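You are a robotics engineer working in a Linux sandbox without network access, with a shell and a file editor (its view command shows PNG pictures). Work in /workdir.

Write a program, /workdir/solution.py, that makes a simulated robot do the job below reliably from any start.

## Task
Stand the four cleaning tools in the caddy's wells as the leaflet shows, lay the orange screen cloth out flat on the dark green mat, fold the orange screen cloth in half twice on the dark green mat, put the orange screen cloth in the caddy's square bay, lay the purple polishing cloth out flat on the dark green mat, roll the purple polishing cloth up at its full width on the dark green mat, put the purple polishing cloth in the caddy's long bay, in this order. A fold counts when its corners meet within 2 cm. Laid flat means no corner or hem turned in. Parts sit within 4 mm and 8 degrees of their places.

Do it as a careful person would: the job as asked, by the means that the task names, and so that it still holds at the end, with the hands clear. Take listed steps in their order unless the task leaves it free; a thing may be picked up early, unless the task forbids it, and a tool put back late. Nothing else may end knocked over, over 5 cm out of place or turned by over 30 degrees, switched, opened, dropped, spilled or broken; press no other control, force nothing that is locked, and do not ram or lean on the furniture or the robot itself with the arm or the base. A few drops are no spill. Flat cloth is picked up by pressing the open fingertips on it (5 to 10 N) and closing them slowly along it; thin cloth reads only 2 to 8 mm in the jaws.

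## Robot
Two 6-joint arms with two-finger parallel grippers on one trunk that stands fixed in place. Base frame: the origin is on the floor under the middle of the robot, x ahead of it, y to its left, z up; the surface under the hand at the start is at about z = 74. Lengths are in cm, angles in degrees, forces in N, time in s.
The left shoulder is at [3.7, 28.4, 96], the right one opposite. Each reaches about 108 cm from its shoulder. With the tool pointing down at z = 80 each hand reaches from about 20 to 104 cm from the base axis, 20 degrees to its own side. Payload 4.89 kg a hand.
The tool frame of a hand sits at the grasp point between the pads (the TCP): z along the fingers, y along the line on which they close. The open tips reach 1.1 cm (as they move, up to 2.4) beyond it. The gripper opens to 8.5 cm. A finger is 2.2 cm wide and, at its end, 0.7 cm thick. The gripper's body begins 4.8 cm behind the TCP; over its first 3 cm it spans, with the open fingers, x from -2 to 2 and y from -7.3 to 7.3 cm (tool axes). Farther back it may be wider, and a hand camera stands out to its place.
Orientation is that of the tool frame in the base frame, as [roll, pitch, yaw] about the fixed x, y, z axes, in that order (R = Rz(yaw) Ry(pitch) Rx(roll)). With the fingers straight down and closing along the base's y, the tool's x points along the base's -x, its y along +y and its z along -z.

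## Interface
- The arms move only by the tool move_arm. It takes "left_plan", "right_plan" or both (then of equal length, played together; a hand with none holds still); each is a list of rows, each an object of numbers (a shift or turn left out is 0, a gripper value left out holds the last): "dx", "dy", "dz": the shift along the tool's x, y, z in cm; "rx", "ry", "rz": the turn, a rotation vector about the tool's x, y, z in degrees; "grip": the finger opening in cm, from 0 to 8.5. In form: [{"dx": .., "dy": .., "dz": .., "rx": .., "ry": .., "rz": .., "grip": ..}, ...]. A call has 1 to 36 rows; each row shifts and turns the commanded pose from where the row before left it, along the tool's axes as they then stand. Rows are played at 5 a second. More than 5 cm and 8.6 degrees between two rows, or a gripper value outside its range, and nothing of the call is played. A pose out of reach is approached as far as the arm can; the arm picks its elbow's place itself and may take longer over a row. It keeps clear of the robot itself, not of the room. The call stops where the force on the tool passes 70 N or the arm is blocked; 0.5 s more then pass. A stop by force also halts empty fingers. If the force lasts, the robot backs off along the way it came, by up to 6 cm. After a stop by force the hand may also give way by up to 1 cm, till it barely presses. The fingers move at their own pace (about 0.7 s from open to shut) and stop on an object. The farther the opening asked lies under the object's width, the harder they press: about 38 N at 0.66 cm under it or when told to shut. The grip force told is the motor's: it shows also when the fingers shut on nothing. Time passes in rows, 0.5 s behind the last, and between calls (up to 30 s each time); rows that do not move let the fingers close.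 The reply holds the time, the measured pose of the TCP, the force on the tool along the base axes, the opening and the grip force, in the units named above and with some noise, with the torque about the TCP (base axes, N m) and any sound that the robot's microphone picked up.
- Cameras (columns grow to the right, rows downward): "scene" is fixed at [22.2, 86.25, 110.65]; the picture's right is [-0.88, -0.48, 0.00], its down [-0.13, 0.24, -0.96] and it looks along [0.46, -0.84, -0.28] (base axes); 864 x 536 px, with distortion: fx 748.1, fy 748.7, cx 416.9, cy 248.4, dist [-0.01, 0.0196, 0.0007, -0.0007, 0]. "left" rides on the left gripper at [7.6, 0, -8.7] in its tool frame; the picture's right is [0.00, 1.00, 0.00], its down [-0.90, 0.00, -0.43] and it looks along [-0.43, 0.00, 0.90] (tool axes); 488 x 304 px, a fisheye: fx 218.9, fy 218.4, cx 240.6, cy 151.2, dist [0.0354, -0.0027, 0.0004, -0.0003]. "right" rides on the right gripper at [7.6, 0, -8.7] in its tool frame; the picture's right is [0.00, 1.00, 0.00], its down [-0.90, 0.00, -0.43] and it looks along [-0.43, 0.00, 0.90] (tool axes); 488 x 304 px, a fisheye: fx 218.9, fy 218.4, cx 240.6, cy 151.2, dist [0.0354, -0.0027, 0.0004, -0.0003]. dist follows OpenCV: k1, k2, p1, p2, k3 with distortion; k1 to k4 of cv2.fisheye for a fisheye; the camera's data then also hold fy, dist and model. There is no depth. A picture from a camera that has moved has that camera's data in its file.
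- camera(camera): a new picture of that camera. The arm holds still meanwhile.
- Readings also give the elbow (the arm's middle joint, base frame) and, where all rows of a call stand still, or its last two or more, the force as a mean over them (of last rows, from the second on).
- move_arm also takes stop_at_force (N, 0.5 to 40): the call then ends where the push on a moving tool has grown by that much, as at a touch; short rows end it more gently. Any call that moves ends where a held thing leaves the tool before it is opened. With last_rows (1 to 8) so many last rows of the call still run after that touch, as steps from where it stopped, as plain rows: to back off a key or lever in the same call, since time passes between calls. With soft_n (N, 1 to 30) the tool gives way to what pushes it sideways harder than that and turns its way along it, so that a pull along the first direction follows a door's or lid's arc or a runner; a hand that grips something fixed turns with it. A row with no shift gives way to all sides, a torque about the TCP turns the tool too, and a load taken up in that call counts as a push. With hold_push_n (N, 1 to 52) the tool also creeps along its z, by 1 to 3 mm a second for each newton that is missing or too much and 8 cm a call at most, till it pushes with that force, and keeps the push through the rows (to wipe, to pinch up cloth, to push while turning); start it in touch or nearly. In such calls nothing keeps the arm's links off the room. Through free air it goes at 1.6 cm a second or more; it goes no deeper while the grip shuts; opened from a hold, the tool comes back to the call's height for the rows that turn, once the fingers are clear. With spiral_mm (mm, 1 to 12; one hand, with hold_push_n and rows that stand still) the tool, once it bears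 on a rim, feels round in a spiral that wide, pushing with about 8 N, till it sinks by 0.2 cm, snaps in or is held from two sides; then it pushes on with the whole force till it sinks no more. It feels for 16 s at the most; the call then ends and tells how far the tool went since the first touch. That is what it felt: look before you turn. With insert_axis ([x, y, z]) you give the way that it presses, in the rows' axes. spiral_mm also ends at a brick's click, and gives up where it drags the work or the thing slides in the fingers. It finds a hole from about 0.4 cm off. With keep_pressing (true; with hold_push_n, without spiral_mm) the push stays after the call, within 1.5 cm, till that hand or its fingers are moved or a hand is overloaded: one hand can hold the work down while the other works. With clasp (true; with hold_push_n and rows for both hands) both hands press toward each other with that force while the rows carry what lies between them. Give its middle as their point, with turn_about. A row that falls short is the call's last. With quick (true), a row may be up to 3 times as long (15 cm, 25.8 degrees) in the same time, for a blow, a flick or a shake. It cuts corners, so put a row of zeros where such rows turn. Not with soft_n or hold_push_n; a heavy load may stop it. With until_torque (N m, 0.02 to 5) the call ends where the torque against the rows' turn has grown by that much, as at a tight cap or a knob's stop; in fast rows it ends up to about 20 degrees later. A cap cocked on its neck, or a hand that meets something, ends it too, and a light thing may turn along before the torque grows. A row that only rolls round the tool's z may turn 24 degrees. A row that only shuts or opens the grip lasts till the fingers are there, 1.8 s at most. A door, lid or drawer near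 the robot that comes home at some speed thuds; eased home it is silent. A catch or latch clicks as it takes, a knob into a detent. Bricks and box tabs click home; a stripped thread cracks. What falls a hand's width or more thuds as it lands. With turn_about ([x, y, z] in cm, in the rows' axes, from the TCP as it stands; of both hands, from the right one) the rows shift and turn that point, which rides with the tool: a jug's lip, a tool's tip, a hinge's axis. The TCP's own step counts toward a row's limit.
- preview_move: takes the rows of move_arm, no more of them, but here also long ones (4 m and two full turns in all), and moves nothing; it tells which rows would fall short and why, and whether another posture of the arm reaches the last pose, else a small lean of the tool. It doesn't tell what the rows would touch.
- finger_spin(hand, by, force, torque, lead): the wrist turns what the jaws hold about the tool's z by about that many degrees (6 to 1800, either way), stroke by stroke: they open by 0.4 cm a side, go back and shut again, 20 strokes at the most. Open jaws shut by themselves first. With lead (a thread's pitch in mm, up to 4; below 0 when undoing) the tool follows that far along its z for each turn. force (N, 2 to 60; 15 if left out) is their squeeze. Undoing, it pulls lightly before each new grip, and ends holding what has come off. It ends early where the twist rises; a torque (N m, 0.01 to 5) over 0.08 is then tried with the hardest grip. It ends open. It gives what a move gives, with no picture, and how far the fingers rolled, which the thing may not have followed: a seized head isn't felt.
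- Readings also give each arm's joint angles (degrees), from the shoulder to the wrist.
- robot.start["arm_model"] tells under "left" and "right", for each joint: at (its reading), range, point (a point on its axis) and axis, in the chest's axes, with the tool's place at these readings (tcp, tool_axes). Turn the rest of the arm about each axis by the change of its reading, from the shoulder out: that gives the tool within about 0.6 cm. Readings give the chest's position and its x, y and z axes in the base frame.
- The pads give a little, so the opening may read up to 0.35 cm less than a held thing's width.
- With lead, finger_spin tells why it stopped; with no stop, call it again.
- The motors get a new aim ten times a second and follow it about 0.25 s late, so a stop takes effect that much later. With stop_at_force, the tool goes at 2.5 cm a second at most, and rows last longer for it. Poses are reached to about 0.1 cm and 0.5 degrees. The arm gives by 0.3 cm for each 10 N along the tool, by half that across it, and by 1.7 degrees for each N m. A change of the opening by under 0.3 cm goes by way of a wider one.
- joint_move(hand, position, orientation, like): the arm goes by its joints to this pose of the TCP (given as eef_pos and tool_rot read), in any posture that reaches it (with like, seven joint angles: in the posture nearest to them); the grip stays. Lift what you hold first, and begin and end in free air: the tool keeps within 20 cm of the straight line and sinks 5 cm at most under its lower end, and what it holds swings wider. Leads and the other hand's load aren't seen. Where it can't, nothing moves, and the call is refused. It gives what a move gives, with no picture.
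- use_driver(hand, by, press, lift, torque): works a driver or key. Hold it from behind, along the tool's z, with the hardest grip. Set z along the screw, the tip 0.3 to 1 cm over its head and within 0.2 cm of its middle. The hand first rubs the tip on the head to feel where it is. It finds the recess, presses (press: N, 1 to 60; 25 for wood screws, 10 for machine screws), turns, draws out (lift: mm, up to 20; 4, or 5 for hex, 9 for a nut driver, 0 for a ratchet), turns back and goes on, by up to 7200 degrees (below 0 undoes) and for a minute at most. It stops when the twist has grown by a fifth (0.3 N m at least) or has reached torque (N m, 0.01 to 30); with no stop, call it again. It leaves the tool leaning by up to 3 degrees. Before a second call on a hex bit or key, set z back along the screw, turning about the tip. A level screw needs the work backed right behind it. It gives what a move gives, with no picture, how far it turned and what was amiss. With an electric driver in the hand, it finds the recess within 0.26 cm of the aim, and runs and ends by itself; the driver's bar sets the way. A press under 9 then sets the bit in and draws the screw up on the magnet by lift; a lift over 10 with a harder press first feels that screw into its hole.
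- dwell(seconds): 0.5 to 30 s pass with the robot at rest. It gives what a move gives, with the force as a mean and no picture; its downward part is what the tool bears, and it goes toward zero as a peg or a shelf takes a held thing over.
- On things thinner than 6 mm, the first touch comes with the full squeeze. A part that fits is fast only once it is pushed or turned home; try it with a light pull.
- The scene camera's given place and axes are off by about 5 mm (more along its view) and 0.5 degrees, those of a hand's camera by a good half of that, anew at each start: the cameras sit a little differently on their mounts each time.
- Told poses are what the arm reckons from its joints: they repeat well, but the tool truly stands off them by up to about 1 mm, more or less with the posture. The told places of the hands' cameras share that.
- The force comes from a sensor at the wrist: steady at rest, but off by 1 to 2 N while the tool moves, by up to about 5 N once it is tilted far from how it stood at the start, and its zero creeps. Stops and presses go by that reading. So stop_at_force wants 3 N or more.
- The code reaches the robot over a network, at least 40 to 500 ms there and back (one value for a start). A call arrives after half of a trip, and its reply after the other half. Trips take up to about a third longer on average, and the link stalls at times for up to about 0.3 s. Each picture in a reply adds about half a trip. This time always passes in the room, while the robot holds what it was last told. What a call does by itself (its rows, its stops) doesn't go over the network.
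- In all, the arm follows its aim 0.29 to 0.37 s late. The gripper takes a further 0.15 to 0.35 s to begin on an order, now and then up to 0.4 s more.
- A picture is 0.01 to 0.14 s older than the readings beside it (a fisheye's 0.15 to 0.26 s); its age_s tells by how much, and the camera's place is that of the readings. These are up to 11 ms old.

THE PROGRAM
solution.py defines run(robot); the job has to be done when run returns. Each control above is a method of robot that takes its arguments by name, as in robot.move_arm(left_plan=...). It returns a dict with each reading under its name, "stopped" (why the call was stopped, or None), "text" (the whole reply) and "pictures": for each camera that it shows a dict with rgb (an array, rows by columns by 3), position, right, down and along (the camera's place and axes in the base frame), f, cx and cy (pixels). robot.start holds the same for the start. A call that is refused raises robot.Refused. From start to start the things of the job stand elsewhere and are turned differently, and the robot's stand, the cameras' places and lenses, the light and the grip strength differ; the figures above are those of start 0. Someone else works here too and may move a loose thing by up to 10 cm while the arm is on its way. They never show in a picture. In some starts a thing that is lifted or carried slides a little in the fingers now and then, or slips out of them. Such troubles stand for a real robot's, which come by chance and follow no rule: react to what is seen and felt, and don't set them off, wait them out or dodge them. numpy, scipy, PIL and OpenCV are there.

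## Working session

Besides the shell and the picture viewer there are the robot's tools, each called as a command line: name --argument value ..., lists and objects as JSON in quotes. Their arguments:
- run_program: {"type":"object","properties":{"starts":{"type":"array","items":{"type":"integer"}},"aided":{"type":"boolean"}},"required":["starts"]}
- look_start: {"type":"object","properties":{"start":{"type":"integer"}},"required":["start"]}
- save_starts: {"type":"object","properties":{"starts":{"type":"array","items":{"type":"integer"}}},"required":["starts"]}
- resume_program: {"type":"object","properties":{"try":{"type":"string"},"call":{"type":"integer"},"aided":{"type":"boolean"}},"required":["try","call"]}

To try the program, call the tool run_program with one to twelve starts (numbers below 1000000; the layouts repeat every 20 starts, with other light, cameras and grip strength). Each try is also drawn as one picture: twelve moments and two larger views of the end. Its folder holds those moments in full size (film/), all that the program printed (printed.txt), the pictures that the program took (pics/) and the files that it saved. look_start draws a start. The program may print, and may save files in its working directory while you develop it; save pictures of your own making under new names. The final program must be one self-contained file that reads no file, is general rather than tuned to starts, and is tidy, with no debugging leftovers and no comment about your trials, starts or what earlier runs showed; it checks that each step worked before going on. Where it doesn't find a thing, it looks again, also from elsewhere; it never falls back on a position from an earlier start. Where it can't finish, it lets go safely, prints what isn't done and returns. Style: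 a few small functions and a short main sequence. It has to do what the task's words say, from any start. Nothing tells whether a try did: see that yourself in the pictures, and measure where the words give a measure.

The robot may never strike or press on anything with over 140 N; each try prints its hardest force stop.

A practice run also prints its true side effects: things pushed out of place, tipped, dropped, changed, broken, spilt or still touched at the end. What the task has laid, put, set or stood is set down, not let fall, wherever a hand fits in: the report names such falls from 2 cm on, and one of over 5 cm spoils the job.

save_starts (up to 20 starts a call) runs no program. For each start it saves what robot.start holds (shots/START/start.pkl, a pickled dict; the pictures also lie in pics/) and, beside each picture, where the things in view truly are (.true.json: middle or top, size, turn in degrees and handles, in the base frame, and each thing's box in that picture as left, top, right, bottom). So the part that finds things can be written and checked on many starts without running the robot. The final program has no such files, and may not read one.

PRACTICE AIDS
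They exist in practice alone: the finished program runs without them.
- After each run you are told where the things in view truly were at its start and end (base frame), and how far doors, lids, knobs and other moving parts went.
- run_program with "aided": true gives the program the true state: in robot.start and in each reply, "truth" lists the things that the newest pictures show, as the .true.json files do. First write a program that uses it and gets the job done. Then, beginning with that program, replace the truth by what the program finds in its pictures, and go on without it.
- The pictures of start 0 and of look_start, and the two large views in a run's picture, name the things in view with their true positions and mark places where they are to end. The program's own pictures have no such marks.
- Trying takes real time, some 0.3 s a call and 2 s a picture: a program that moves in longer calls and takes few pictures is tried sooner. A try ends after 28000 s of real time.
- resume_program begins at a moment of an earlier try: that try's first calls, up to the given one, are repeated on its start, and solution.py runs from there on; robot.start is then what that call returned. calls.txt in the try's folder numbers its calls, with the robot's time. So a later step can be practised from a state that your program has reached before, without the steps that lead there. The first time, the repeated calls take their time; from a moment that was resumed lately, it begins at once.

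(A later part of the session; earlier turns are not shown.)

```bash
cd /workdir && cat src/60_flat.py src/main_t.py src/dbg.py
```

```text
# ---------------------------------------------------------------- handling cloth

Grip = namedtuple("Grip", "place yaw lean", defaults=[(0.0, 0.0)])
V = dict(along=2.9, inward=1.5, opening=3.6)  #DEV
PINCH = 3.6                  # the opening with which flat cloth is pinched up


def tips_at(hand, tip, yaw, lean=(0.0, 0.0)):
    """The pose with the shut fingertips at a point; the wrist leans off the other arm, and back if reach needs it."""
    wanted = leaning(lean, np.linalg.norm(lean)) * facing(yaw, 12 * SIDE[hand] * heading(yaw)[1])
    for back in range(0, 56, 2):
        rot = leaning(np.subtract(BASE[hand], tip[:2]), back) * wanted
        pos = tip - rot.apply([0, 0, tip_reach(0)])
        if spare_reach(hand, pos, rot) > 0.5:
            break
    return Pose(pos, rot)


def fingertip(rig, hand):
    return rig.pos(hand) + rig.rot(hand).apply([0, 0, tip_reach(0)])


def holds(rig, hands, least=0.07):
    return all(least < rig.width(hand) < 3 for hand in hands)


def carry(rig, stations, speed=20.0):
    """Takes the fingertips through stations of each hand's point and yaw. Tells whether the cloth is still held."""
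    paths = {h: [tips_at(h, *station[h]) for station in stations] for h in stations[0]}
    return not rig.move(paths, speed) and holds(rig, paths)


def raised(grips, height):
    return {h: grip._replace(place=at(grip.place, TABLE + height)) for h, grip in grips.items()}


def press_fingers(rig, hands, openings, force, lag=0):
    """Moves the fingers along the cloth. Of two hands, the inner fingers stay put, so neither pulls on the other."""
    rows = {}
    for hand, other in zip(hands, hands[::-1]):
        outwards = rig.rot(hand).inv().apply(unit(fingertip(rig, hand) - fingertip(rig, other)))[1]
        grips = np.pad(openings, 3, "edge")
        steps = np.roll(np.diff(grips, prepend=grips[0]), lag) * outwards / 2
        rows[hand] = [{"dy": float(dy), "dz": 0.002, "grip": float(grip)} for dy, grip in zip(steps, grips)]
    rig.play(rows, hold_push_n=force)


def touch(rig, grips, opening):
    """Sets the fingertips on the cloth. Tells whether they got there."""
    def poses(height):
        return {h: tips_at(h, *grip)._replace(grip=opening) for h, grip in raised(grips, height).items()}

    if rig.move({h: [poses(15)[h], poses(1.5)[h]] for h in grips}):
        return False
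    rig.move(poses(-0.6), speed=2.5, stop_at_force=3)
    return True


def pinch(rig, grips, opening=PINCH):
    """Presses the open fingertips on the cloth and shuts them along it. Tells whether each hand has cloth."""
    if not touch(rig, grips, opening):
        return False
    press_fingers(rig, list(grips), np.linspace(opening, 0, 12), 7, lag=1)
    say(rig, 'pinched', [(rig.pos(h)[2].item(), rig.force(h).tolist(), rig.width(h)) for h in grips])  #DEV
    return holds(rig, grips, 0.15)


def lift_off(rig, hands):
    rig.move({h: [reachable(h, rig.pos(h) + UP * rise, rig.rot(h)) for rise in (3, 12)] for h in hands}, speed=15)


def put_down(rig, hands):
    """Lowers whatever the hands still hold to the table and lets go of it."""
    holding_hands = [h for h in hands if holds(rig, [h]) and fingertip(rig, h)[2] > TABLE + 4]
    say(rig, 'put_down', [(fingertip(rig, h).round(1).tolist(), rig.width(h)) for h in hands])  #DEV
    if holding_hands:
        carry(rig, [{h: Grip(at(fingertip(rig, h), TABLE + 4), lean_and_yaw(rig.rot(h))[3]) for h in holding_hands}])
    rig.grip(hands, 5, rows=1)
    lift_off(rig, hands)


# ---------------------------------------------------------------- laying cloth out flat

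def tip_grip(points, tip):
    """The left hand's grip across a bit of cloth that sticks out."""
    inward = unit(points[dist(points, tip) < 5].mean(0) - tip)
    return Grip(tip + inward * 4, wrap(bearing(inward) + 30, 180) - 30), inward


def trail(rig, points, tip, way, mat):
    """Lifts the cloth by a tip with the left hand and trails it down along a way of places by the mat and heights."""
    grip, inward = tip_grip(points, tip)
    yaw = np.clip(grip.yaw + wrap(bearing(np.subtract(way[0], way[-1])) - bearing(inward)), -135, 135)
    up = [{"left": Grip(at(grip.place + inward * 4, TABLE + 14), grip.yaw)}]
    return pinch(rig, {"left": grip}, 5.2) and carry(rig, up + [{"left": Grip(at(mat.centre, TABLE) + p, yaw)} for p in way])


def shake_out(rig, points, cloth, mat):
    """Hangs the cloth from an outlying bit and trails it to the right: what comes down first, at the left, is a corner."""
    tip = max(points[::3], key=lambda p: dist(p, points.mean(0)) + min(spare_reach("left", at(p, TABLE + 6), DOWN), 0))
    hang = np.hypot(*cloth.size) + 1
    trail(rig, points, tip, [(-7, 25, hang + 3), (-7, 40, hang), (-4, -17, 1)], mat)
    put_down(rig, ["left"])


def open_out(rig, points, cloth, mat):
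    """Trails the cloth by its left corner, takes the widest point in the other hand and lays it down between the two."""
    hang = np.hypot(*cloth.size) - 2
    way = [(-4, -5, hang + 4), (-4, -22, hang + 2), (-3, -9, hang - 4), (-2, hang - 14, 1.5)]
    if trail(rig, points, points[np.argmax(points[:, 1])], way, mat):
        held = Grip(fingertip(rig, "left")[:2], lean_and_yaw(rig.rot("left"))[3])
        points, _ = spot_cloth(look_from(rig, "right", mat.centre - [2, 2], 26, 0, 4), cloth)
        if points is not None and dist(points, held.place).max() > 22:
            wide = points[dist(points, held.place) > min(cloth.size) - 5]
            off = wrap(bearing((wide - held.place).T) - bearing(wide.mean(0) - held.place))
            side = np.sign(off.max() + off.min() + 4)
            corner = wide[np.argmax(side * off + 0.5 * dist(wide, held.place))]
            inward = unit(points[dist(points, corner) < 5].mean(0) - corner)
            grip = Grip(corner + inward * 3.3, wrap(bearing(inward), 180))
            say(rig, 'wide', corner, tcloth(rig, cloth))  #DEV
            if pinch(rig, {"right": grip}, 5.2):
                return lay_down(rig, {"left": held, "right": grip}, side, cloth, mat)
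    put_down(rig, HANDS)


def edge_grips(ends, along=None, inward=None):
    """Both hands' grips near the ends of an edge, which is given anticlockwise."""
    along, inward = along or V['along'], inward or V['inward']
    way = unit(ends[1] - ends[0])
    places = ends + np.outer([along, -along], way) + turned(way, 90) * inward
    if way[1] > -0.3:
        places = places[::-1]
    return {h: Grip(place, wrap(bearing(places[0] - places[1]) - 90)) for h, place in zip(HANDS, places)}


def abreast(grips, middle, height, span, pitch, turn=1.0):
    """A station with both grips turned, wholly or in part, to lie side by side; close hands lean apart."""
    yaw = wrap(bearing(grips["left"].place - grips["right"].place) - 90)
    ahead, apart = heading(yaw * (1 - turn)), np.clip(15 - span, 0, 8) * 4
    return {h: Grip(at(middle + turned(ahead, 90) * SIDE[h] * span / 2, TABLE + height), grip.yaw - yaw * turn,
                    ahead * pitch * min(height / 10, 1) + turned(ahead, 90) * SIDE[h] * apart)
            for h, grip in grips.items()}


def span_of(rig):
    return dist(*(fingertip(rig, hand) for hand in HANDS))


def lay_down(rig, grips, forward, cloth, mat):
    """Lifts the cloth in both hands, draws it taut and trails it onto the mat, away from the robot or towards it."""
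    middle = np.mean([grip.place for grip in grips.values()], 0)
    span, top, aloft, pitch = span_of(rig), cloth.size[0] + 3, mat.centre - [6, 0], -50 * (forward > 0)
    if not carry(rig, [abreast(grips, middle + (aloft - middle) * s, 6 + (top - 6) * s ** 0.5, span, pitch, s)
                       for s in (0, 0.25, 0.5, 0.75, 1)]):
        return put_down(rig, HANDS)
    rig.move({h: Pose(rig.pos(h) + [0, SIDE[h] * 6, 0]) for h in HANDS}, speed=0.9, stop_at_force=2)
    say(rig, 'taut', span, span_of(rig), [(rig.force(h)[1].item(), rig.width(h)) for h in HANDS])  #DEV
    span = span_of(rig) - 0.9
    length = cloth.size[0 if span < np.mean(cloth.size) - 7 else 1]
    hang, end = length - 1.5, length / 2 - 1.5
    way = [(end - hang - 8, hang + 2), (end - hang + 2, hang - 4), (end - 6, 3.5), (end - 1.5, 0.8), (end, 0.25)]
    if not carry(rig, [abreast(grips, mat.centre + [x * forward, 0], height, span, pitch) for x, height in way], speed=14):
        return put_down(rig, HANDS)
    press_fingers(rig, HANDS, np.linspace(0, V['opening'], 9), 4, lag=2)
    say(rig, 'spread', [(rig.pos(h)[2].item(), rig.force(h).tolist(), rig.width(h)) for h in grips])  #DEV
    lift_off(rig, HANDS)


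def hem_to_hold(points, corners, trailed):
    """The ends of the best stretch of the cloth's own edge, and its merit; the side that was trailed last is likeliest."""
    options = []
    for a, b in zip(corners, np.roll(corners, -1, 0)):
        side = np.linspace(a, b, 60)
        shown = side[gaps(points, side) < 1.3]
        if len(shown) > 30 and dist(shown[0], shown[-1]) > 20:
            ends = np.array([nearest(points, p) for p in shown[[0, -1]]])
            true_corners = np.sort(np.exp(-(gaps(points, [a, b]) / 2.5) ** 2))
            reach = min(spare_reach(h, at(g.place, TABLE + 3), facing(g.yaw)) for h, g in edge_grips(ends).items())
            merit = (true_corners @ (1, 1.5) + len(shown) / 60 + 0.25 * turned(unit(b - a), -90) @ trailed
                     + 0.7 * (dist(a, b) < dist(corners[0], corners[2]) * 0.72) + min(reach, 0) / 20
                     - 0.5 * (unit(b - a)[1] < -0.3))
            options.append((merit, ends))
    return max(options, key=lambda option: option[0], default=(0, None))


def worst_flaw(points, corners):
    """Where the outline falls most short of the flat cloth's, by how much, and the way out there."""
    border = np.linspace(corners, np.roll(corners, -1, 0), 12, endpoint=False, axis=1).reshape(-1, 2)
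    short = np.array([-cv2.pointPolygonTest(points.astype(np.float32), tuple(p), True) for p in border])
    k = np.argmax(short)
    return nearest(points, border[k]), short[k], turned(unit(unit(border[(k + 1) % 48] - border[k]) + unit(border[k] - border[k - 1])), -90)


def hand_for(place, mat):
    return "left" if place[1] > mat.centre[1] else "right"


def drag_from(rig, points, corners, out, distance=7):
    ends = max(zip(corners, np.roll(corners, -1, 0)), key=lambda e: turned(unit(e[1] - e[0]), 90) @ (out * [1, 1.3]))
    grips = edge_grips(np.array([nearest(points, p) for p in ends]), 3, 2.2)
    if touch(rig, grips, 1.5):
        shift = turned(unit(ends[1] - ends[0]), -90) * distance
        rig.move({h: Pose(rig.pos(h) + at(shift + unit(g.place - np.mean(ends, 0)) * 0.7, 0)) for h, g in grips.items()}, speed=5, hold_push_n=3)
        say(rig, 'dragged', shift, [(rig.pos(h)[2].item(), rig.force(h).tolist()) for h in grips])  #DEV
    lift_off(rig, HANDS)


def sweep(rig, place, out, mat):
    hand, yaw = hand_for(place, mat), wrap(bearing(out), 180)
    if touch(rig, {hand: Grip(place - out * 7, yaw)}, 1.0):
        rig.still(hand, 2, hold_push_n=2)
        say(rig, 'sweep', fingertip(rig, hand))  #DEV
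        start = rig.pos(hand) + UP * 0.2
        rig.move({hand: [Pose(start), Pose(start + at(out * 11, 0))]}, speed=6)
    lift_off(rig, [hand])


def pluck(rig, place, out, mat):
    hand = hand_for(place, mat)
    grip = Grip(place - out * 4.5, wrap(bearing(out), 180))
    if pinch(rig, {hand: grip}):
        carry(rig, [{hand: Grip(at(grip.place + out * x, TABLE + z), grip.yaw)} for x, z in ((-1, 5), (0.5, 3), (0.5, 0.25))], speed=10)
    press_fingers(rig, [hand], np.linspace(0, PINCH + 0.5, 9), 4)
    lift_off(rig, [hand])


def lay_flat(rig, cloth, mat, near, rounds=8):
    last, trailed, repairs, laid = None, np.zeros(2), [], 0
    for _ in range(rounds):
        points = find_cloth(rig, cloth, mat, near)
        near, corners = mat.centre, spread_corners(points, cloth.size)
        share = area(points) / np.prod(cloth.size)
        merit, ends = hem_to_hold(points, corners, trailed)
        place, short, out = worst_flaw(points, corners)
        say(rig, cloth.name[:6], [round(float(short), 1)], float(share), float(merit), tcloth(rig, cloth))  #DEV
        if share > 0.85 and short > 1.1 and repairs:
            what = repairs.pop(0); say(rig, 'ACT', what, place)
            drag_from(rig, points, corners, out) if what == 'drag' else (sweep if what == 'sweep' else pluck)(rig, place, out, mat)
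        elif not TESTS:
            break
        elif merit > 2 and (share > 0.6 or last is open_out):
            V.update(TESTS.pop(0) if merit > 3 and share > 0.6 else {}); say(rig, 'ACT', 'lay' + str(list(V.values())).replace(' ', ''))
            grips = edge_grips(ends)
            forward = np.sign((ends[1] - ends[0]) @ (grips["left"].place - grips["right"].place))
            lay_down(rig, grips, forward, cloth, mat) if pinch(rig, grips, V['opening']) else put_down(rig, HANDS)
            last, trailed, laid = lay_down, np.array([-forward, 0]), laid + 1
            repairs = list(np.roll(['sweep', 'drag', 'pluck'], laid))
        else:
            last, trailed = open_out if last is shake_out else shake_out, np.zeros(2)
            say(rig, 'ACT', last.__name__)
            last(rig, points, cloth, mat)
    return points


TESTS=[]
ALL=[dict(along=2.9,inward=1.5,opening=3.6),dict(along=3.8,inward=2.2,opening=3.6),dict(along=3.1,inward=1.0,opening=4.6)]
def main(robot):
    rig=Rig(robot)
    mat,views=survey(rig); say(rig,mat)
    travel(rig, {"left": resting("left", mat)})
    caddy = find_caddy(rig, mat.centre + [3, -47])
    caddy=stand_tools(rig,mat,caddy,views); say(rig,'TOOLS done')
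    pickle.dump((rig.mount,tuple(mat),tuple(caddy)),open('state.pkl','wb'))
    k=int(abs(caddy.yaw)*10)%3
    TESTS[:]=(ALL[k:]+ALL)[:4]
    if abs(caddy.yaw)>150:
        return lay_flat(rig,ORANGE,mat,mat.centre+[-7,33],17)
    c=find_cloth(rig,ORANGE,mat,mat.centre+[-7,33]).mean(0)
    pinch(rig,{'left':Grip(c,0)},7); carry(rig,[{'left':Grip(at(p,z),0)} for p,z in((c,95),(mat.centre,95),(mat.centre,78))]); put_down(rig,['left'])
    travel(rig,{'left':resting('left',mat)})
    pinch(rig,{'right':Grip(mat.centre,0)},7)
    travel(rig,{'right':reachable('right',at(placed(caddy,SQUARE_BAY),TABLE+8),facing())},TABLE+30); let_go(rig,'right',8.5)
    P=lay_flat(rig,PURPLE,mat,mat.centre+[16,32],17)

# ---- DEV ONLY
import time, pickle, json
_T0=time.time()
def log(*a):
    with open('log.txt','a') as o: print(*a,file=o)
_move,_look=Rig.play,Rig.look
def _m(self,rows,**o):
    r=_move(self,rows,**o)
    if r and 'as much as was asked' not in r: log('   STOP',self.state['clock'],r)
    for l in self.state['text'].split('\n'):
        if not l.startswith(('clock','left_','right_','chest','left joints','right joints','stopped','stops so far')): log('   TXT',self.state['clock'],l[:250])
    return r
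Rig.play=_m
_N=[0]
def _l(self,hand):
    if hand!="scene": self.settle()
    r=self.robot.camera(camera=hand); p=r['pictures'][hand]
    if r.get('truth'):
        self.truth=getattr(self,'truth',{}); self.truth.update({t['name']:t for t in r['truth']})
    import sys
    f=sys._getframe(1); names=[]
    while f and len(names)<4:
        if not f.f_code.co_name.startswith('<'): names.append(f.f_code.co_name)
        f=f.f_back
    with open('looks.jsonl','a') as o:
        o.write(json.dumps(dict(n=_N[0],cloth=getattr(self,'cloth',''),hand=hand,clock=self.state['clock'],by=names,position=[float(x) for x in p['position']],mount=[float(x) for x in self.mount.get(hand,[])],width=self.state.get(hand+'_grip_width'),pos=self.state.get(hand+'_eef_pos'),rot=self.state.get(hand+'_tool_rot'),truth=r.get('truth')))+'\n')
    _N[0]+=1
    return View(p,self.mount[hand],Pose(self.pos(hand),self.rot(hand),self.width(hand))) if hand!='scene' else None
Rig.look=_l
def say(rig,*a):
    log(f"[{rig.state['clock']:.0f}s/{time.time()-_T0:.0f} p{_N[0]}]",*[np.round(x,2).tolist() if isinstance(x,(np.ndarray,float)) else x for x in a])
def init_truth(rig):
    rig.truth={t['name']:t for t in rig.robot.start.get('truth',[])}
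def terr(rig,name,p):
    t=getattr(rig,'truth',{}).get(name)
    return '' if not t else f"true-est {np.round(np.array(t['centre'][:2])-p[:2],2)} z {t.get('foot_top_z')} tilt {t.get('tilt')}"
def tcloth(rig,c):
    t=getattr(rig,'truth',{}).get(c.name)
    if not t: return ''
    K=np.array(t['own_corners']); return f"T {np.round(dist(K,np.roll(K,1,0)),1)} top {t['top_z']-74:.1f} open {t['lies_open']}"
def run(robot):
    try: main(robot)
    except Exception:
        import traceback; log('CRASH',traceback.format_exc())
```

run_program --starts '[0,4,8,10,15,13]' --aided true

```text
start 0: the program ran to its end; ended at 681 s after 284 calls; force stops 0; side effects: none; picture: runs/013_start0/film.png
truly, at the start (base frame, cm): cleaning caddy middle [68.2, -45.0, 75.7], turned 48.0 degrees; swab tube middle [59.6, -15.4, 78.2], turned -163.0 degrees; screen cleaner bottle middle [75.0, 1.6, 80.2], turned -169.0 degrees; keyboard brush middle [66.7, -21.4, 80.0], turned -119.0 degrees; air blower middle [75.6, -7.4, 80.3], turned 142.0 degrees; orange screen cloth middle [55.5, 38.3, 75.9], its own corners [[58.2, 39.1, 74.1], [61.3, 30.7, 74.1], [55.3, 28.0, 77.8], [46.9, 48.0, 74.2]], 31% lying open; dark green mat top [64.8, 2.0, 74.0], turned -90.0 degrees; caddy's square bay top [70.1, -52.5, 74.4], turned 48.0 degrees; purple polishing cloth middle [86.5, 33.8, 75.8], its own corners [[82.1, 31.4, 74.1], [86.7, 22.9, 74.1], [93.9, 29.3, 74.3], [84.5, 34.3, 78.7]], 28% lying open
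truly, at the end (base frame, cm): cleaning caddy middle [68.1, -45.1, 75.7], turned 47.0 degrees; swab tube middle [60.0, -46.1, 78.6], turned -163.0 degrees; screen cleaner bottle middle [52.2, -44.1, 80.6], turned -167.0 degrees; keyboard brush middle [65.5, -39.9, 80.4], turned -119.0 degrees; air blower middle [58.0, -38.5, 80.7], turned 132.0 degrees; orange screen cloth middle [71.8, -51.7, 77.1], its own corners [[71.1, -50.3, 74.5], [74.4, -55.6, 74.5], [73.9, -57.8, 75.3], [65.5, -53.9, 74.6]], 17% lying open; dark green mat top [64.8, 2.0, 74.0], turned -90.0 degrees; caddy's square bay top [70.0, -52.5, 74.4], turned 47.0 degrees; purple polishing cloth middle [64.8, 1.6, 74.2], its own corners [[47.0, 13.7, 74.1], [47.3, -10.9, 74.1], [82.7, -10.2, 74.1], [82.5, 14.0, 74.1]], 100% lying open; caddy's long bay top [74.1, -38.7, 74.4], turned 47.0 degrees

start 4: the program ran to its end; ended at 853 s after 331 calls; force stops 0; side effects: none; picture: runs/013_start4/film.png
truly, at the start (base frame, cm): cleaning caddy middle [78.3, -47.0, 75.7], turned 3.0 degrees; swab tube middle [59.9, -19.0, 78.2], turned -124.0 degrees; screen cleaner bottle middle [65.7, -10.1, 80.2], turned -139.0 degrees; keyboard brush middle [60.9, -28.4, 80.0], turned -51.0 degrees; air blower middle [78.0, -5.3, 80.3], turned -49.0 degrees; orange screen cloth middle [64.0, 30.2, 76.1], its own corners [[66.3, 29.8, 74.1], [65.4, 21.4, 74.1], [64.4, 19.7, 74.1], [57.3, 38.8, 74.1]], 26% lying open; dark green mat top [69.8, -3.0, 74.0], turned -90.0 degrees; caddy's square bay top [74.5, -53.6, 74.4], turned 3.0 degrees; purple polishing cloth middle [85.0, 31.0, 75.8], its own corners [[81.0, 29.3, 74.1], [84.3, 19.6, 74.1], [89.9, 25.6, 76.0], [88.1, 40.0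, 74.1]], 29% lying open; caddy's long bay top [87.1, -46.5, 74.4], turned 3.0 degrees
truly, at the end (base frame, cm): cleaning caddy middle [78.3, -47.0, 75.7], turned 3.0 degrees; swab tube middle [71.9, -41.9, 78.6], turned -123.0 degrees; screen cleaner bottle middle [67.6, -35.2, 80.6], turned -139.0 degrees; keyboard brush middle [80.0, -41.4, 80.4], turned -51.0 degrees; air blower middle [75.6, -35.3, 80.7], turned -49.0 degrees; orange screen cloth middle [76.1, -53.6, 77.0], its own corners [[79.2, -53.8, 74.6], [81.6, -59.5, 75.4], [79.4, -59.1, 74.5], [71.6, -53.9, 74.6]], 18% lying open; dark green mat top [69.8, -3.0, 74.0], turned -90.0 degrees; caddy's square bay top [74.5, -53.6, 74.4], turned 3.0 degrees; purple polishing cloth middle [84.4, -7.0, 75.1], its own corners [[85.0, 9.2, 76.9], [84.0, 9.2, 74.1], [74.5, -19.8, 74.1], [83.8, -18.7, 75.1]], 35% lying open; caddy's long bay top [87.1, -46.5, 74.4], turned 3.0 degrees; leaflet middle [104.6, -20.3, 87.3], turned -87.0 degrees

start 8: the program ran to its end; ended at 676 s after 279 calls; force stops 1, the hardest at 74 N; side effects: none; picture: runs/013_start8/film.png
truly, at the start (base frame, cm): cleaning caddy middle [62.7, -36.7, 75.7], turned -172.0 degrees; swab tube middle [76.2, -16.3, 78.2], turned -56.0 degrees; screen cleaner bottle middle [64.4, 6.5, 80.2], turned 0.0 degrees; keyboard brush middle [62.3, -14.1, 80.0], turned -79.0 degrees; air blower middle [47.6, -10.6, 80.3], turned -88.0 degrees; orange screen cloth middle [55.4, 34.0, 76.3], its own corners [[57.3, 34.7, 74.1], [61.0, 27.7, 74.1], [52.3, 24.3, 74.1], [53.4, 41.4, 74.1]], 22% lying open; dark green mat top [59.8, 7.0, 74.0], turned -90.0 degrees; caddy's square bay top [66.0, -29.8, 74.4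], turned -172.0 degrees; purple polishing cloth middle [78.5, 41.3, 75.8], its own corners [[74.4, 37.8, 74.1], [80.7, 29.9, 74.3], [85.7, 36.6, 74.3], [78.2, 52.3, 74.1]], 31% lying open; caddy's long bay top [54.0, -37.9, 74.4], turned -172.0 degrees; leaflet middle [93.1, -23.1, 87.3], turned -81.0 degrees
truly, at the end (base frame, cm): cleaning caddy middle [62.7, -36.6, 75.7], turned -172.0 degrees; swab tube middle [69.6, -41.2, 78.6], turned -56.0 degrees; screen cleaner bottle middle [74.3, -47.5, 80.6], turned 0.0 degrees; keyboard brush middle [61.4, -42.2, 80.4], turned -79.0 degrees; air blower middle [66.3, -48.1, 80.7], turned -77.0 degrees; orange screen cloth middle [67.0, 9.4, 74.2], its own corners [[54.9, 23.1, 74.1], [78.0, 19.5, 74.1], [80.0, -3.8, 74.1], [53.6, -3.4, 74.1]], 98% lying open; dark green mat top [59.8, 7.0, 74.0], turned -90.0 degrees; caddy's square bay top [66.0, -29.7, 74.4], turned -172.0 degrees; purple polishing cloth middle [78.5, 41.3, 75.8], its own corners [[74.4, 37.8, 74.1], [80.7, 29.9, 74.3], [85.7, 36.6, 74.3], [78.2, 52.3, 74.1]], 31% lying open; caddy's long bay top [54.0, -37.7, 74.4], turned -172.0 degrees; leaflet middle [93.1, -23.1, 87.3], turned -81.0 degrees

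start 10: the program ran to its end; ended at 967 s after 361 calls; force stops 0; side effects: none; picture: runs/013_start10/film.png
truly, at the start (base frame, cm): cleaning caddy middle [77.5, -52.0, 75.7], turned 75.0 degrees; swab tube middle [74.0, -17.6, 78.2], turned 89.0 degrees; screen cleaner bottle middle [67.9, -13.0, 80.2], turned -8.0 degrees; keyboard brush middle [74.0, -29.0, 80.0], turned -90.0 degrees; air blower middle [83.9, -13.8, 80.3], turned 35.0 degrees; orange screen cloth middle [63.6, 32.0, 76.2], its own corners [[64.7, 33.2, 74.1], [67.5, 25.5, 74.1], [67.2, 22.1, 77.2], [54.8, 38.3, 74.1]], 24% lying open; dark green mat top [69.8, -3.0, 74.0], turned -90.0 degrees; caddy's square bay top [82.6, -57.7, 74.4], turned 75.0 degrees; purple polishing cloth middle [84.3, 31.5, 75.6], its own corners [[77.8, 29.9, 74.1], [80.9, 20.4, 76.2], [88.5, 22.2, 74.3], [94.4, 39.7, 74.1]], 36% lying open; caddy's long bay top [79.8, -43.6, 74.4], turned 75.0 degrees
truly, at the end (base frame, cm): cleaning caddy middle [77.5, -52.0, 75.7], turned 75.0 degrees; swab tube middle [70.6, -56.7, 78.6], turned 89.0 degrees; screen cleaner bottle middle [62.9, -58.5, 80.6], turned -8.0 degrees; keyboard brush middle [72.8, -48.8, 80.4], turned -90.0 degrees; air blower middle [65.5, -50.9, 80.7], turned 45.0 degrees; orange screen cloth middle [83.5, -57.9, 76.6], its own corners [[81.8, -59.5, 74.5], [86.1, -62.3, 74.5], [85.2, -65.6, 76.4], [77.9, -56.2, 74.5]], 17% lying open; dark green mat top [69.8, -3.0, 74.0], turned -90.0 degrees; caddy's square bay top [82.6, -57.7, 74.4], turned 75.0 degrees; purple polishing cloth middle [64.7, -2.2, 74.8], its own corners [[61.8, 17.4, 75.4], [69.3, 5.7, 76.2], [67.3, -24.1, 74.3], [68.3, -5.4, 75.2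]], 47% lying open; caddy's long bay top [79.8, -43.6, 74.4], turned 75.0 degrees; leaflet middle [107.2, -25.0, 87.3], turned -90.0 degrees

start 15: the program ran to its end; ended at 883 s after 331 calls; force stops 0; side effects: none; picture: runs/013_start15/film.png
truly, at the start (base frame, cm): cleaning caddy middle [67.0, -50.6, 75.7], turned -172.0 degrees; swab tube middle [62.5, -15.5, 78.2], turned -136.0 degrees; screen cleaner bottle middle [84.8, -18.5, 80.2], turned -155.0 degrees; keyboard brush middle [68.2, -24.7, 80.0], turned -87.0 degrees; air blower middle [60.3, -8.5, 80.3], turned -67.0 degrees; orange screen cloth middle [57.6, 31.8, 76.0], its own corners [[59.6, 32.2, 74.3], [59.6, 24.3, 74.1], [61.9, 22.5, 77.4], [49.8, 39.8, 74.1]], 24% lying open; dark green mat top [64.8, -3.0, 74.0], turned -90.0 degrees; caddy's square bay top [70.4, -43.7, 74.4], turned -172.0 degrees; purple polishing cloth middle [78.8, 24.2, 76.0], its own corners [[74.2, 22.5, 74.1], [79.5, 13.8, 74.1], [85.6, 19.6, 76.0], [76.3, 22.6, 77.8]], 24% lying open; caddy's long bay top [58.4, -51.8, 74.4], turned -172.0 degrees
truly, at the end (base frame, cm): cleaning caddy middle [67.0, -50.6, 75.7], turned -172.0 degrees; swab tube middle [73.8, -55.2, 78.6], turned -115.0 degrees; screen cleaner bottle middle [78.7, -61.5, 80.6], turned -155.0 degrees; keyboard brush middle [65.7, -56.3, 80.4], turned -87.0 degrees; air blower middle [70.7, -62.1, 80.7], turned -67.0 degrees; orange screen cloth middle [63.4, -6.9, 74.2], its own corners [[49.8, 5.4, 74.1], [51.1, -20.7, 74.1], [77.5, -18.9, 74.1], [74.2, 4.8, 74.1]], 97% lying open; dark green mat top [64.8, -3.0, 74.0], turned -90.0 degrees; caddy's square bay top [70.4, -43.7, 74.4], turned -172.0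 degrees; purple polishing cloth middle [78.8, 24.2, 76.0], its own corners [[74.2, 22.5, 74.1], [79.1, 13.8, 74.1], [85.6, 19.6, 76.0], [76.3, 22.6, 77.8]], 24% lying open; caddy's long bay top [58.4, -51.8, 74.4], turned -172.0 degrees; leaflet middle [100.8, -31.3, 87.3], turned -88.0 degrees

start 13: the program ran to its end; ended at 1045 s after 362 calls; force stops 1, the hardest at 70 N; side effects: none; picture: runs/013_start13/film.png
truly, at the start (base frame, cm): cleaning caddy middle [70.4, -39.9, 75.7], turned 13.0 degrees; swab tube middle [55.9, -5.5, 78.2], turned 91.0 degrees; screen cleaner bottle middle [84.0, -12.9, 80.2], turned 78.0 degrees; keyboard brush middle [61.2, -18.4, 80.0], turned -108.0 degrees; air blower middle [75.2, -10.1, 80.3], turned 107.0 degrees; orange screen cloth middle [61.7, 40.3, 76.2], its own corners [[64.0, 40.3, 74.1], [62.0, 31.5, 74.1], [59.5, 32.8, 74.6], [56.0, 49.4, 74.1]], 19% lying open; dark green mat top [69.8, 7.0, 74.0], turned -90.0 degrees; caddy's square bay top [67.7, -47.1, 74.4], turned 13.0 degrees; purple polishing cloth middle [86.2, 35.0, 75.9], its own corners [[81.6, 34.4, 74.1], [85.8, 25.0, 74.1], [93.4, 28.2, 74.1], [87.1, 35.3, 81.4]], 29% lying open; caddy's long bay top [78.9, -38.0, 74.4], turned 13.0 degrees
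truly, at the end (base frame, cm): cleaning caddy middle [70.3, -39.7, 75.7], turned 12.0 degrees; swab tube middle [63.0, -35.7, 78.6], turned 99.0 degrees; screen cleaner bottle middle [57.8, -29.7, 80.6], turned 79.0 degrees; keyboard brush middle [71.0, -34.0, 80.4], turned -108.0 degrees; air blower middle [65.7, -28.7, 80.7], turned 106.0 degrees; orange screen cloth middle [68.9, -46.1, 76.6], its own corners [[70.5, -46.4, 74.6], [67.5, -47.6, 74.5], [63.7, -50.4, 74.5], [64.8, -42.6, 74.5]], 13% lying open; dark green mat top [69.8, 7.0, 74.0], turned -90.0 degrees; caddy's square bay top [67.6, -46.8, 74.4], turned 12.0 degrees; purple polishing cloth middle [63.1, -1.8, 74.9], its own corners [[65.6, -7.7, 75.6], [60.9, -8.7, 77.0], [60.6, 16.5, 74.1], [55.9, 11.0, 74.1]], 41% lying open; caddy's long bay top [78.8, -37.8, 74.4], turned 12.0 degrees; leaflet middle [104.9, -7.6, 87.3], turned -89.0 degrees
```

```bash
cd /workdir && cat seq.py && for s in 0 4 8 10 13 15; do echo == $s; grep -E "ACT|STOP|CRASH|^.*(orange|purple)" runs/013_start$s/log.txt | cut -c1-130 | tail -48; done
```

```text
import sys
from dev import *
S=lib()
# seq.py prefix cloth(O/P) [w]: rows of find_cloth views
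pre,which=sys.argv[1],sys.argv[2]; w=int(sys.argv[3]) if len(sys.argv)>3 else 260
c=S.ORANGE if which=='O' else S.PURPLE
rows=[]
for run in sorted(glob.glob(f'runs/{pre}*')):
    L=[l for l in looks(run) if l['hand']!='scene' and {'find_cloth','open_out'}&set(l['by']) and l.get('cloth',c.name)==c.name]
    if 'cloth' not in (L[0] if L else {}):
        L=L[:5] if which=='O' else L[-5:]
    import re; A={int(m[1])-1:m[2] for m in re.finditer(r'p(\d+)\] ACT (\S+)',open(run+'/log.txt').read())}
    L=[l for l in L if (l['n'] in A or l is L[-1]) and (tru(l).get(c.name,{}).get('lies_open',1)>float(os.environ.get('MIN',0)))]
    if L: rows.append([(cloth_top(S,l,c,half=16 if which=='O' else 21,res=(16 if which=='O' else 21)/150,marks=False),f"{run.split('start')[1]}:{l['n']} {A.get(l['n'],'')}") for l in L])
n=min(max(map(len,rows)),int(sys.argv[4]) if len(sys.argv)>4 else 99); ims=[];lab=[]
for r in rows:
    ims+=[x[0] for x in r]; lab+=[x[1] for x in r]
sheet(ims,n,w=w,labels=lab)
== 0
[277s/362 p37] purple [21.2] 0.28 0.0 T [ 5.9  9.7  9.6 11.5] top 5.1 open 0.28
[277s/362 p37] ACT shake_out
[310s/433 p38] purple [19.3] 0.34 1.99 T [ 6.7 13.5 12.9 14.1] top 3.8 open 0.35
[310s/433 p38] ACT open_out
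[377s/551 p40] purple [14.5] 0.63 2.42 T [12.2 22.  33.7 14.5] top 3.6 open 0.62
[377s/551 p40] ACT lay[2.9,1.5,3.6]
[417s/623 p41] purple [3.4] 0.91 4.15 T [34.  18.8 34.9 23.8] top 2.8 open 0.9
[417s/623 p41] ACT pluck [62.24, 17.08]
[442s/657 p42] purple [4.3] 0.87 3.71 T [34.2 16.  34.7 24.4] top 2.7 open 0.85
[442s/657 p42] ACT sweep [53.42, 17.92]
[458s/676 p43] purple [3.4] 0.91 4.14 T [29.  21.8 34.5 24.1] top 2.4 open 0.9
[458s/676 p43] ACT drag [67.46, 25.72]
[477s/698 p44] purple [1.1] 0.98 4.17 T [34.6 23.9 35.2 23.9] top 1.0 open 0.97
[477s/698 p44] ACT lay[2.9,1.5,3.6]
[516s/780 p45] purple [0.7] 0.99 3.89 T [34.8 24.3 35.3 24.2] top 0.9 open 0.97
[516s/780 p45] ACT lay[3.8,2.2,3.6]
[538s/814 p46] purple [3.5] 0.92 4.27 T [35.3 17.9 34.9 24.4] top 2.4 open 0.91
[538s/814 p46] ACT sweep [48.49, 12.64]
[554s/836 p47] purple [3.9] 0.94 4.34 T [35.2 20.3 34.9 24.4] top 2.4 open 0.94
[554s/836 p47] ACT drag [47.82, -5.92]
[577s/863 p49] purple [1.2] 0.99 4.33 T [35.6 24.3 34.8 24. ] top 1.1 open 0.98
[577s/863 p49] ACT pluck [45.62, -2.61]
   STOP 587.1 stopped in row 14 (right hand): the held thing left the tool; the commanded pose is now the measured one
[605s/902 p51] purple [1.3] 0.96 4.23 T [35.7 23.4 33.5 24.5] top 1.7 open 0.96
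[605s/902 p51] ACT lay[3.1,1.0,4.6]
[644s/986 p52] purple [0.4] 1.01 3.94 T [35.4 24.6 35.5 24.8] top 0.8 open 1.0
[644s/986 p52] ACT lay[2.9,1.5,3.6]
[680s/1076 p53] purple [0.4] 1.0 3.93 T [35.5 24.6 35.4 24.2] top 0.7 open 1.0
== 4
[255s/323 p37] purple [22.1] 0.27 0.0 T [12.8 10.2  8.4 14.6] top 5.2 open 0.29
[255s/323 p37] ACT shake_out
[294s/384 p38] purple [13.7] 0.46 0.0 T [28.3  5.9 26.1  8.6] top 3.4 open 0.46
[294s/384 p38] ACT open_out
[359s/501 p40] purple [10.8] 0.66 2.46 T [11.1 21.6 34.5 17.1] top 3.3 open 0.66
[359s/501 p40] ACT lay[2.9,1.5,3.6]
[395s/553 p41] purple [3.1] 0.91 3.73 T [29.1 23.  34.5 22.3] top 1.9 open 0.9
[395s/553 p41] ACT pluck [70.65, 12.52]
[426s/608 p42] purple [3.9] 0.86 3.57 T [29.2 19.7 34.4 23.1] top 2.9 open 0.85
[426s/608 p42] ACT sweep [79.03, 14.2]
[442s/628 p43] purple [3.3] 0.91 3.85 T [29.3 24.4 29.6 22.9] top 1.5 open 0.89
[442s/628 p43] ACT drag [71.67, 19.29]
[462s/647 p44] purple [1.8] 0.95 3.77 T [30.6 23.6 35.4 23.4] top 1.5 open 0.94
[462s/647 p44] ACT lay[3.8,2.2,3.6]
[502s/721 p45] purple [5.1] 0.94 3.82 T [30.7 24.4 35.1 19.6] top 1.8 open 0.93
[502s/721 p45] ACT drag [87.78, 4.74]
[523s/741 p46] purple [4.4] 0.98 3.89 T [31.5 24.4 35.5 19.8] top 1.5 open 0.97
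[523s/741 p46] ACT pluck [86.26, 5.61]
[547s/786 p47] purple [3.6] 0.94 3.84 T [31.8 24.5 35.5 18.6] top 2.9 open 0.94
[547s/786 p47] ACT sweep [88.42, 5.49]
[563s/808 p48] purple [4.2] 0.96 3.87 T [31.9 24.3 33.9 19.5] top 1.7 open 0.96
[563s/808 p48] ACT lay[3.1,1.0,4.6]
[601s/885 p49] purple [2.5] 0.99 3.62 T [33.  24.4 34.9 22.4] top 1.7 open 0.98
[601s/885 p49] ACT sweep [86.06, 7.02]
[621s/911 p51] purple [3.5] 0.97 3.39 T [32.5 23.9 34.5 21. ] top 1.4 open 0.97
[621s/911 p51] ACT drag [91.25, 12.28]
[644s/938 p53] purple [21.8] 0.28 3.39 T [33.4 24.3 35.3 21.6] top 1.9 open 0.99
[644s/938 p53] ACT shake_out
[678s/1009 p54] purple [17.2] 0.45 0.0 T [30.9 17.8 24.  14.1] top 2.4 open 0.45
[678s/1009 p54] ACT open_out
[752s/1225 p56] purple [10.1] 0.6 0.88 T [30.7  4.5 32.1 15. ] top 2.4 open 0.6
[752s/1225 p56] ACT shake_out
[790s/1303 p57] purple [18.6] 0.32 2.43 T [22.5  3.1 33.  14. ] top 3.7 open 0.33
[790s/1303 p57] ACT open_out
== 8
[234s/244 p36] orange [18.8] 0.22 0.0 T [ 7.8  7.9  9.3 17.1] top 5.8 open 0.22
[234s/244 p36] ACT shake_out
[272s/320 p38] orange [11.4] 0.55 0.0 T [24.7  9.9 13.  21.5] top 3.8 open 0.53
[272s/320 p38] ACT open_out
[336s/438 p40] orange [9.8] 0.75 3.06 T [23.2 24.8 24.8  5.2] top 2.9 open 0.72
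[336s/438 p40] ACT lay[3.8,2.2,3.6]
[374s/498 p41] orange [7.0] 0.74 3.29 T [21.4 24.8 18.6 15.4] top 2.9 open 0.72
[374s/498 p41] ACT lay[3.1,1.0,4.6]
[417s/566 p42] orange [3.4] 0.91 4.12 T [21.5 26.3 24.3 22.4] top 2.3 open 0.88
[417s/566 p42] ACT drag [73.58, 17.63]
[438s/589 p43] orange [1.6] 1.0 4.19 T [24.2 26.5 25.8 24.2] top 1.2 open 0.97
[438s/589 p43] ACT pluck [71.26, 14.97]
[464s/623 p44] orange [2.4] 0.97 4.14 T [23.7 26.6 25.8 22.6] top 1.6 open 0.95
[464s/623 p44] ACT sweep [71.04, 14.76]
[484s/646 p46] orange [2.1] 0.99 4.18 T [23.8 26.  25.5 23.2] top 1.1 open 0.97
[484s/646 p46] ACT lay[2.9,1.5,3.6]
[525s/719 p47] orange [2.6] 0.9 4.01 T [25.5 24.7 23.7 24.5] top 2.6 open 0.87
[525s/719 p47] ACT sweep [62.01, -4.67]
   STOP 534.0 stopped in row 10 (left hand): the force on the tool passed its limit at 74 N (the readings are from after the stop)
[543s/732 p48] orange [2.5] 0.9 3.98 T [25.5 24.7 23.7 24.5] top 2.6 open 0.87
[543s/732 p48] ACT drag [62.25, -4.58]
[564s/758 p49] orange [0.5] 1.0 4.16 T [26.3 25.8 26.1 25.9] top 1.0 open 0.99
[564s/758 p49] ACT lay[3.8,2.2,3.6]
[604s/843 p50] orange [2.5] 0.98 3.82 T [25.1 22.3 23.7 24.5] top 1.3 open 0.96
[604s/843 p50] ACT pluck [72.23, 18.69]
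[630s/888 p51] orange [3.1] 0.97 3.74 T [25.5 22.9 21.2 25.2] top 1.4 open 0.94
[630s/888 p51] ACT sweep [73.0, 18.59]
[650s/916 p53] orange [2.4] 0.98 4.06 T [26.1 22.9 22.9 25.9] top 1.2 open 0.96
[650s/916 p53] ACT drag [81.17, 25.22]
[675s/945 p55] orange [1.8] 1.0 4.17 T [26.5 23.4 23.4 26.4] top 1.1 open 0.98
== 10
[237s/324 p37] purple [20.2] 0.33 0.0 T [19.3 10.2  8.  18.5] top 5.9 open 0.36
[237s/324 p37] ACT shake_out
[269s/373 p38] purple [14.3] 0.56 3.14 T [25.8 12.1 25.3 12.8] top 2.8 open 0.56
[269s/373 p38] ACT open_out
[341s/510 p40] purple [10.5] 0.64 0.78 T [16.8 21.2 32.5 17.6] top 3.1 open 0.65
[341s/510 p40] ACT shake_out
[377s/570 p41] purple [16.5] 0.34 1.1 T [13.6 15.6 25.5 10. ] top 4.1 open 0.35
[377s/570 p41] ACT open_out
[435s/715 p43] purple [15.4] 0.62 2.49 T [31.7 21.5 25.1  8.2] top 3.0 open 0.61
[435s/715 p43] ACT lay[2.9,1.5,3.6]
[475s/804 p44] purple [13.4] 0.71 2.33 T [34.5 20.6 23.5 10.3] top 2.3 open 0.7
[475s/804 p44] ACT lay[2.9,1.5,3.6]
[511s/882 p45] purple [6.4] 0.84 3.32 T [29.6 20.8 24.3 19. ] top 2.5 open 0.82
[511s/882 p45] ACT lay[2.9,1.5,3.6]
[550s/987 p46] purple [5.8] 0.79 3.58 T [30.6 23.  28.4 15.8] top 2.6 open 0.78
[550s/987 p46] ACT lay[3.8,2.2,3.6]
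[570s/1026 p47] purple [5.6] 0.78 2.51 T [31.  21.9 28.5 16.2] top 2.8 open 0.77
[570s/1026 p47] ACT lay[3.8,2.2,3.6]
[605s/1122 p48] purple [10.0] 0.65 2.3 T [31.3  9.  31.  19.1] top 3.2 open 0.66
[605s/1122 p48] ACT lay[3.8,2.2,3.6]
[645s/1242 p49] purple [12.4] 0.66 1.05 T [21.4 16.4 16.  20. ] top 2.4 open 0.66
[645s/1242 p49] ACT shake_out
[681s/1332 p50] purple [16.9] 0.41 3.05 T [21.8 17.6 20.1 17.6] top 3.3 open 0.42
[681s/1332 p50] ACT open_out
[750s/1501 p52] purple [9.5] 0.68 1.96 T [20.4 12.1 31.1 19.3] top 2.8 open 0.68
[750s/1501 p52] ACT shake_out
[785s/1565 p53] purple [14.0] 0.43 0.0 T [20.5 13.5 29.7 21.6] top 3.1 open 0.45
[785s/1565 p53] ACT open_out
[849s/1726 p55] purple [13.3] 0.54 1.63 T [27.3 14.4 16.9 16.1] top 2.7 open 0.54
[849s/1726 p55] ACT shake_out
[882s/1801 p56] purple [14.8] 0.42 0.75 T [23.1  9.4 23.8 11.2] top 3.2 open 0.43
[882s/1801 p56] ACT open_out
[943s/1973 p58] purple [8.1] 0.73 1.73 T [21.4 18.2 32.1 19.3] top 3.7 open 0.72
[943s/1973 p58] ACT shake_out
== 13
   STOP 77.7 stopped in row 3 (right hand): it sank and bears again, or is held from two sides; the commanded pose is now the meas
[274s/370 p37] purple [22.0] 0.28 0.0 T [ 9.2 10.3  8.2 12. ] top 7.4 open 0.29
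[274s/370 p37] ACT shake_out
[312s/440 p38] purple [24.4] 0.34 2.73 T [ 5.7 15.5 11.2 19.4] top 3.9 open 0.35
[312s/440 p38] ACT open_out
[337s/466 p39] purple [24.4] 0.34 2.78 T [ 5.2 15.7 11.5 19.2] top 3.9 open 0.35
[337s/466 p39] ACT lay[2.9,1.5,3.6]
   STOP 352.7 stopped in row 3 (left hand): the force on the tool passed its limit at 70 N (the readings are from after the stop);
[356s/494 p40] purple [24.3] 0.36 2.53 T [ 6.1 15.7 10.7 19.3] top 3.6 open 0.37
[356s/494 p40] ACT shake_out
[378s/507 p41] purple [24.3] 0.36 2.74 T [ 6.1 15.7 10.7 19.3] top 3.6 open 0.37
[378s/507 p41] ACT open_out
[451s/660 p43] purple [19.4] 0.4 1.04 T [11.9 20.6 29.3 11.9] top 3.7 open 0.41
[451s/660 p43] ACT shake_out
[482s/712 p44] purple [17.7] 0.37 2.26 T [18.6 19.4 29.4 11.5] top 5.7 open 0.37
[482s/712 p44] ACT open_out
[553s/888 p46] purple [17.4] 0.36 0.0 T [30.6 13.1 20.5 17.7] top 3.8 open 0.36
[553s/888 p46] ACT shake_out
[585s/951 p47] purple [12.7] 0.41 1.42 T [22.9 11.4 25.  10.9] top 4.8 open 0.42
[585s/951 p47] ACT open_out
[654s/1166 p49] purple [15.7] 0.57 3.63 T [11.2 15.9 31.2 20.5] top 3.1 open 0.57
[654s/1166 p49] ACT lay[2.9,1.5,3.6]
[694s/1293 p50] purple [11.6] 0.6 1.87 T [ 5.9 17.1 31.3 19.4] top 2.6 open 0.59
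[694s/1293 p50] ACT shake_out
[725s/1352 p51] purple [18.0] 0.49 1.73 T [22.  16.7 34.4 23.6] top 2.9 open 0.49
[725s/1352 p51] ACT open_out
[796s/1512 p53] purple [9.1] 0.58 0.0 T [28.1 19.7 22.3 12.1] top 3.1 open 0.58
[796s/1512 p53] ACT shake_out
[837s/1593 p54] purple [19.4] 0.34 0.0 T [33.3 16.7 24.2  7.2] top 3.4 open 0.35
[837s/1593 p54] ACT open_out
[907s/1776 p56] purple [17.5] 0.48 1.74 T [ 8.5 10.6 31.8 14.8] top 3.1 open 0.49
[907s/1776 p56] ACT shake_out
[940s/1861 p57] purple [17.5] 0.33 2.11 T [22.7  8.6 29.6 15.8] top 3.7 open 0.35
[940s/1861 p57] ACT open_out
[1012s/2089 p59] purple [15.2] 0.37 0.0 T [24.3  7.5 19.1  3. ] top 3.4 open 0.37
[1012s/2089 p59] ACT shake_out
== 15
[208s/212 p36] orange [19.8] 0.25 0.0 T [12.4  7.9  4.4 21.4] top 5.4 open 0.24
[208s/212 p36] ACT shake_out
[242s/295 p37] orange [15.4] 0.42 0.0 T [ 7.4 23.2  4.1 23.8] top 4.0 open 0.41
[242s/295 p37] ACT open_out
   STOP 280.0 stopped in row 8 (right hand): the held thing left the tool; the commanded pose is now the measured one
[293s/394 p39] orange [14.2] 0.42 0.0 T [ 8.9 21.6  4.3 16.6] top 3.9 open 0.41
[293s/394 p39] ACT shake_out
[327s/445 p41] orange [13.5] 0.33 0.0 T [ 4.6 17.3  3.4 16.2] top 4.9 open 0.33
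[327s/445 p41] ACT open_out
[400s/600 p43] orange [18.7] 0.29 3.9 T [ 3.4 23.9  3.7 24.2] top 3.2 open 0.28
[400s/600 p43] ACT lay[2.9,1.5,3.6]
[427s/659 p44] orange [18.2] 0.31 3.67 T [ 4.  23.4  4.8 23.9] top 3.6 open 0.3
[427s/659 p44] ACT shake_out
[463s/724 p45] orange [15.9] 0.33 0.0 T [ 3.9 21.9  5.4 15.7] top 4.4 open 0.32
[463s/724 p45] ACT open_out
[530s/902 p47] orange [17.5] 0.38 4.08 T [ 6.  18.6 18.  22.7] top 3.2 open 0.36
[530s/902 p47] ACT lay[2.9,1.5,3.6]
[567s/1015 p48] orange [16.5] 0.37 3.83 T [ 6.4 19.8 16.2 22.9] top 3.0 open 0.37
[567s/1015 p48] ACT shake_out
[598s/1101 p49] orange [15.4] 0.34 0.0 T [12.4 20.4 14.8 23.8] top 3.5 open 0.34
[598s/1101 p49] ACT open_out
[675s/1311 p51] orange [5.9] 0.8 3.35 T [24.3 23.9 26.1 16.6] top 2.3 open 0.78
[675s/1311 p51] ACT lay[3.8,2.2,3.6]
[719s/1410 p52] orange [3.1] 0.87 3.57 T [24.6 22.4 25.1 24.5] top 1.9 open 0.85
[719s/1410 p52] ACT sweep [78.07, 9.1]
[739s/1436 p54] orange [1.7] 0.94 3.68 T [25.7 23.6 23.9 25. ] top 1.9 open 0.91
[739s/1436 p54] ACT drag [81.85, 14.84]
[763s/1460 p56] orange [1.3] 0.98 4.13 T [26.3 25.9 25.7 25.2] top 1.7 open 0.95
[763s/1460 p56] ACT pluck [57.79, 7.81]
[793s/1503 p58] orange [1.9] 0.93 3.95 T [25.9 25.6 25.  24.3] top 1.5 open 0.9
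[793s/1503 p58] ACT lay[3.1,1.0,4.6]
[832s/1578 p59] orange [1.0] 0.95 3.92 T [26.1 24.8 26.2 24.9] top 1.4 open 0.94
[832s/1578 p59] ACT lay[2.9,1.5,3.6]
[872s/1671 p60] orange [2.5] 0.96 4.05 T [22.5 25.8 26.  23.7] top 1.0 open 0.93
[872s/1671 p60] ACT drag [76.15, 9.68]
```

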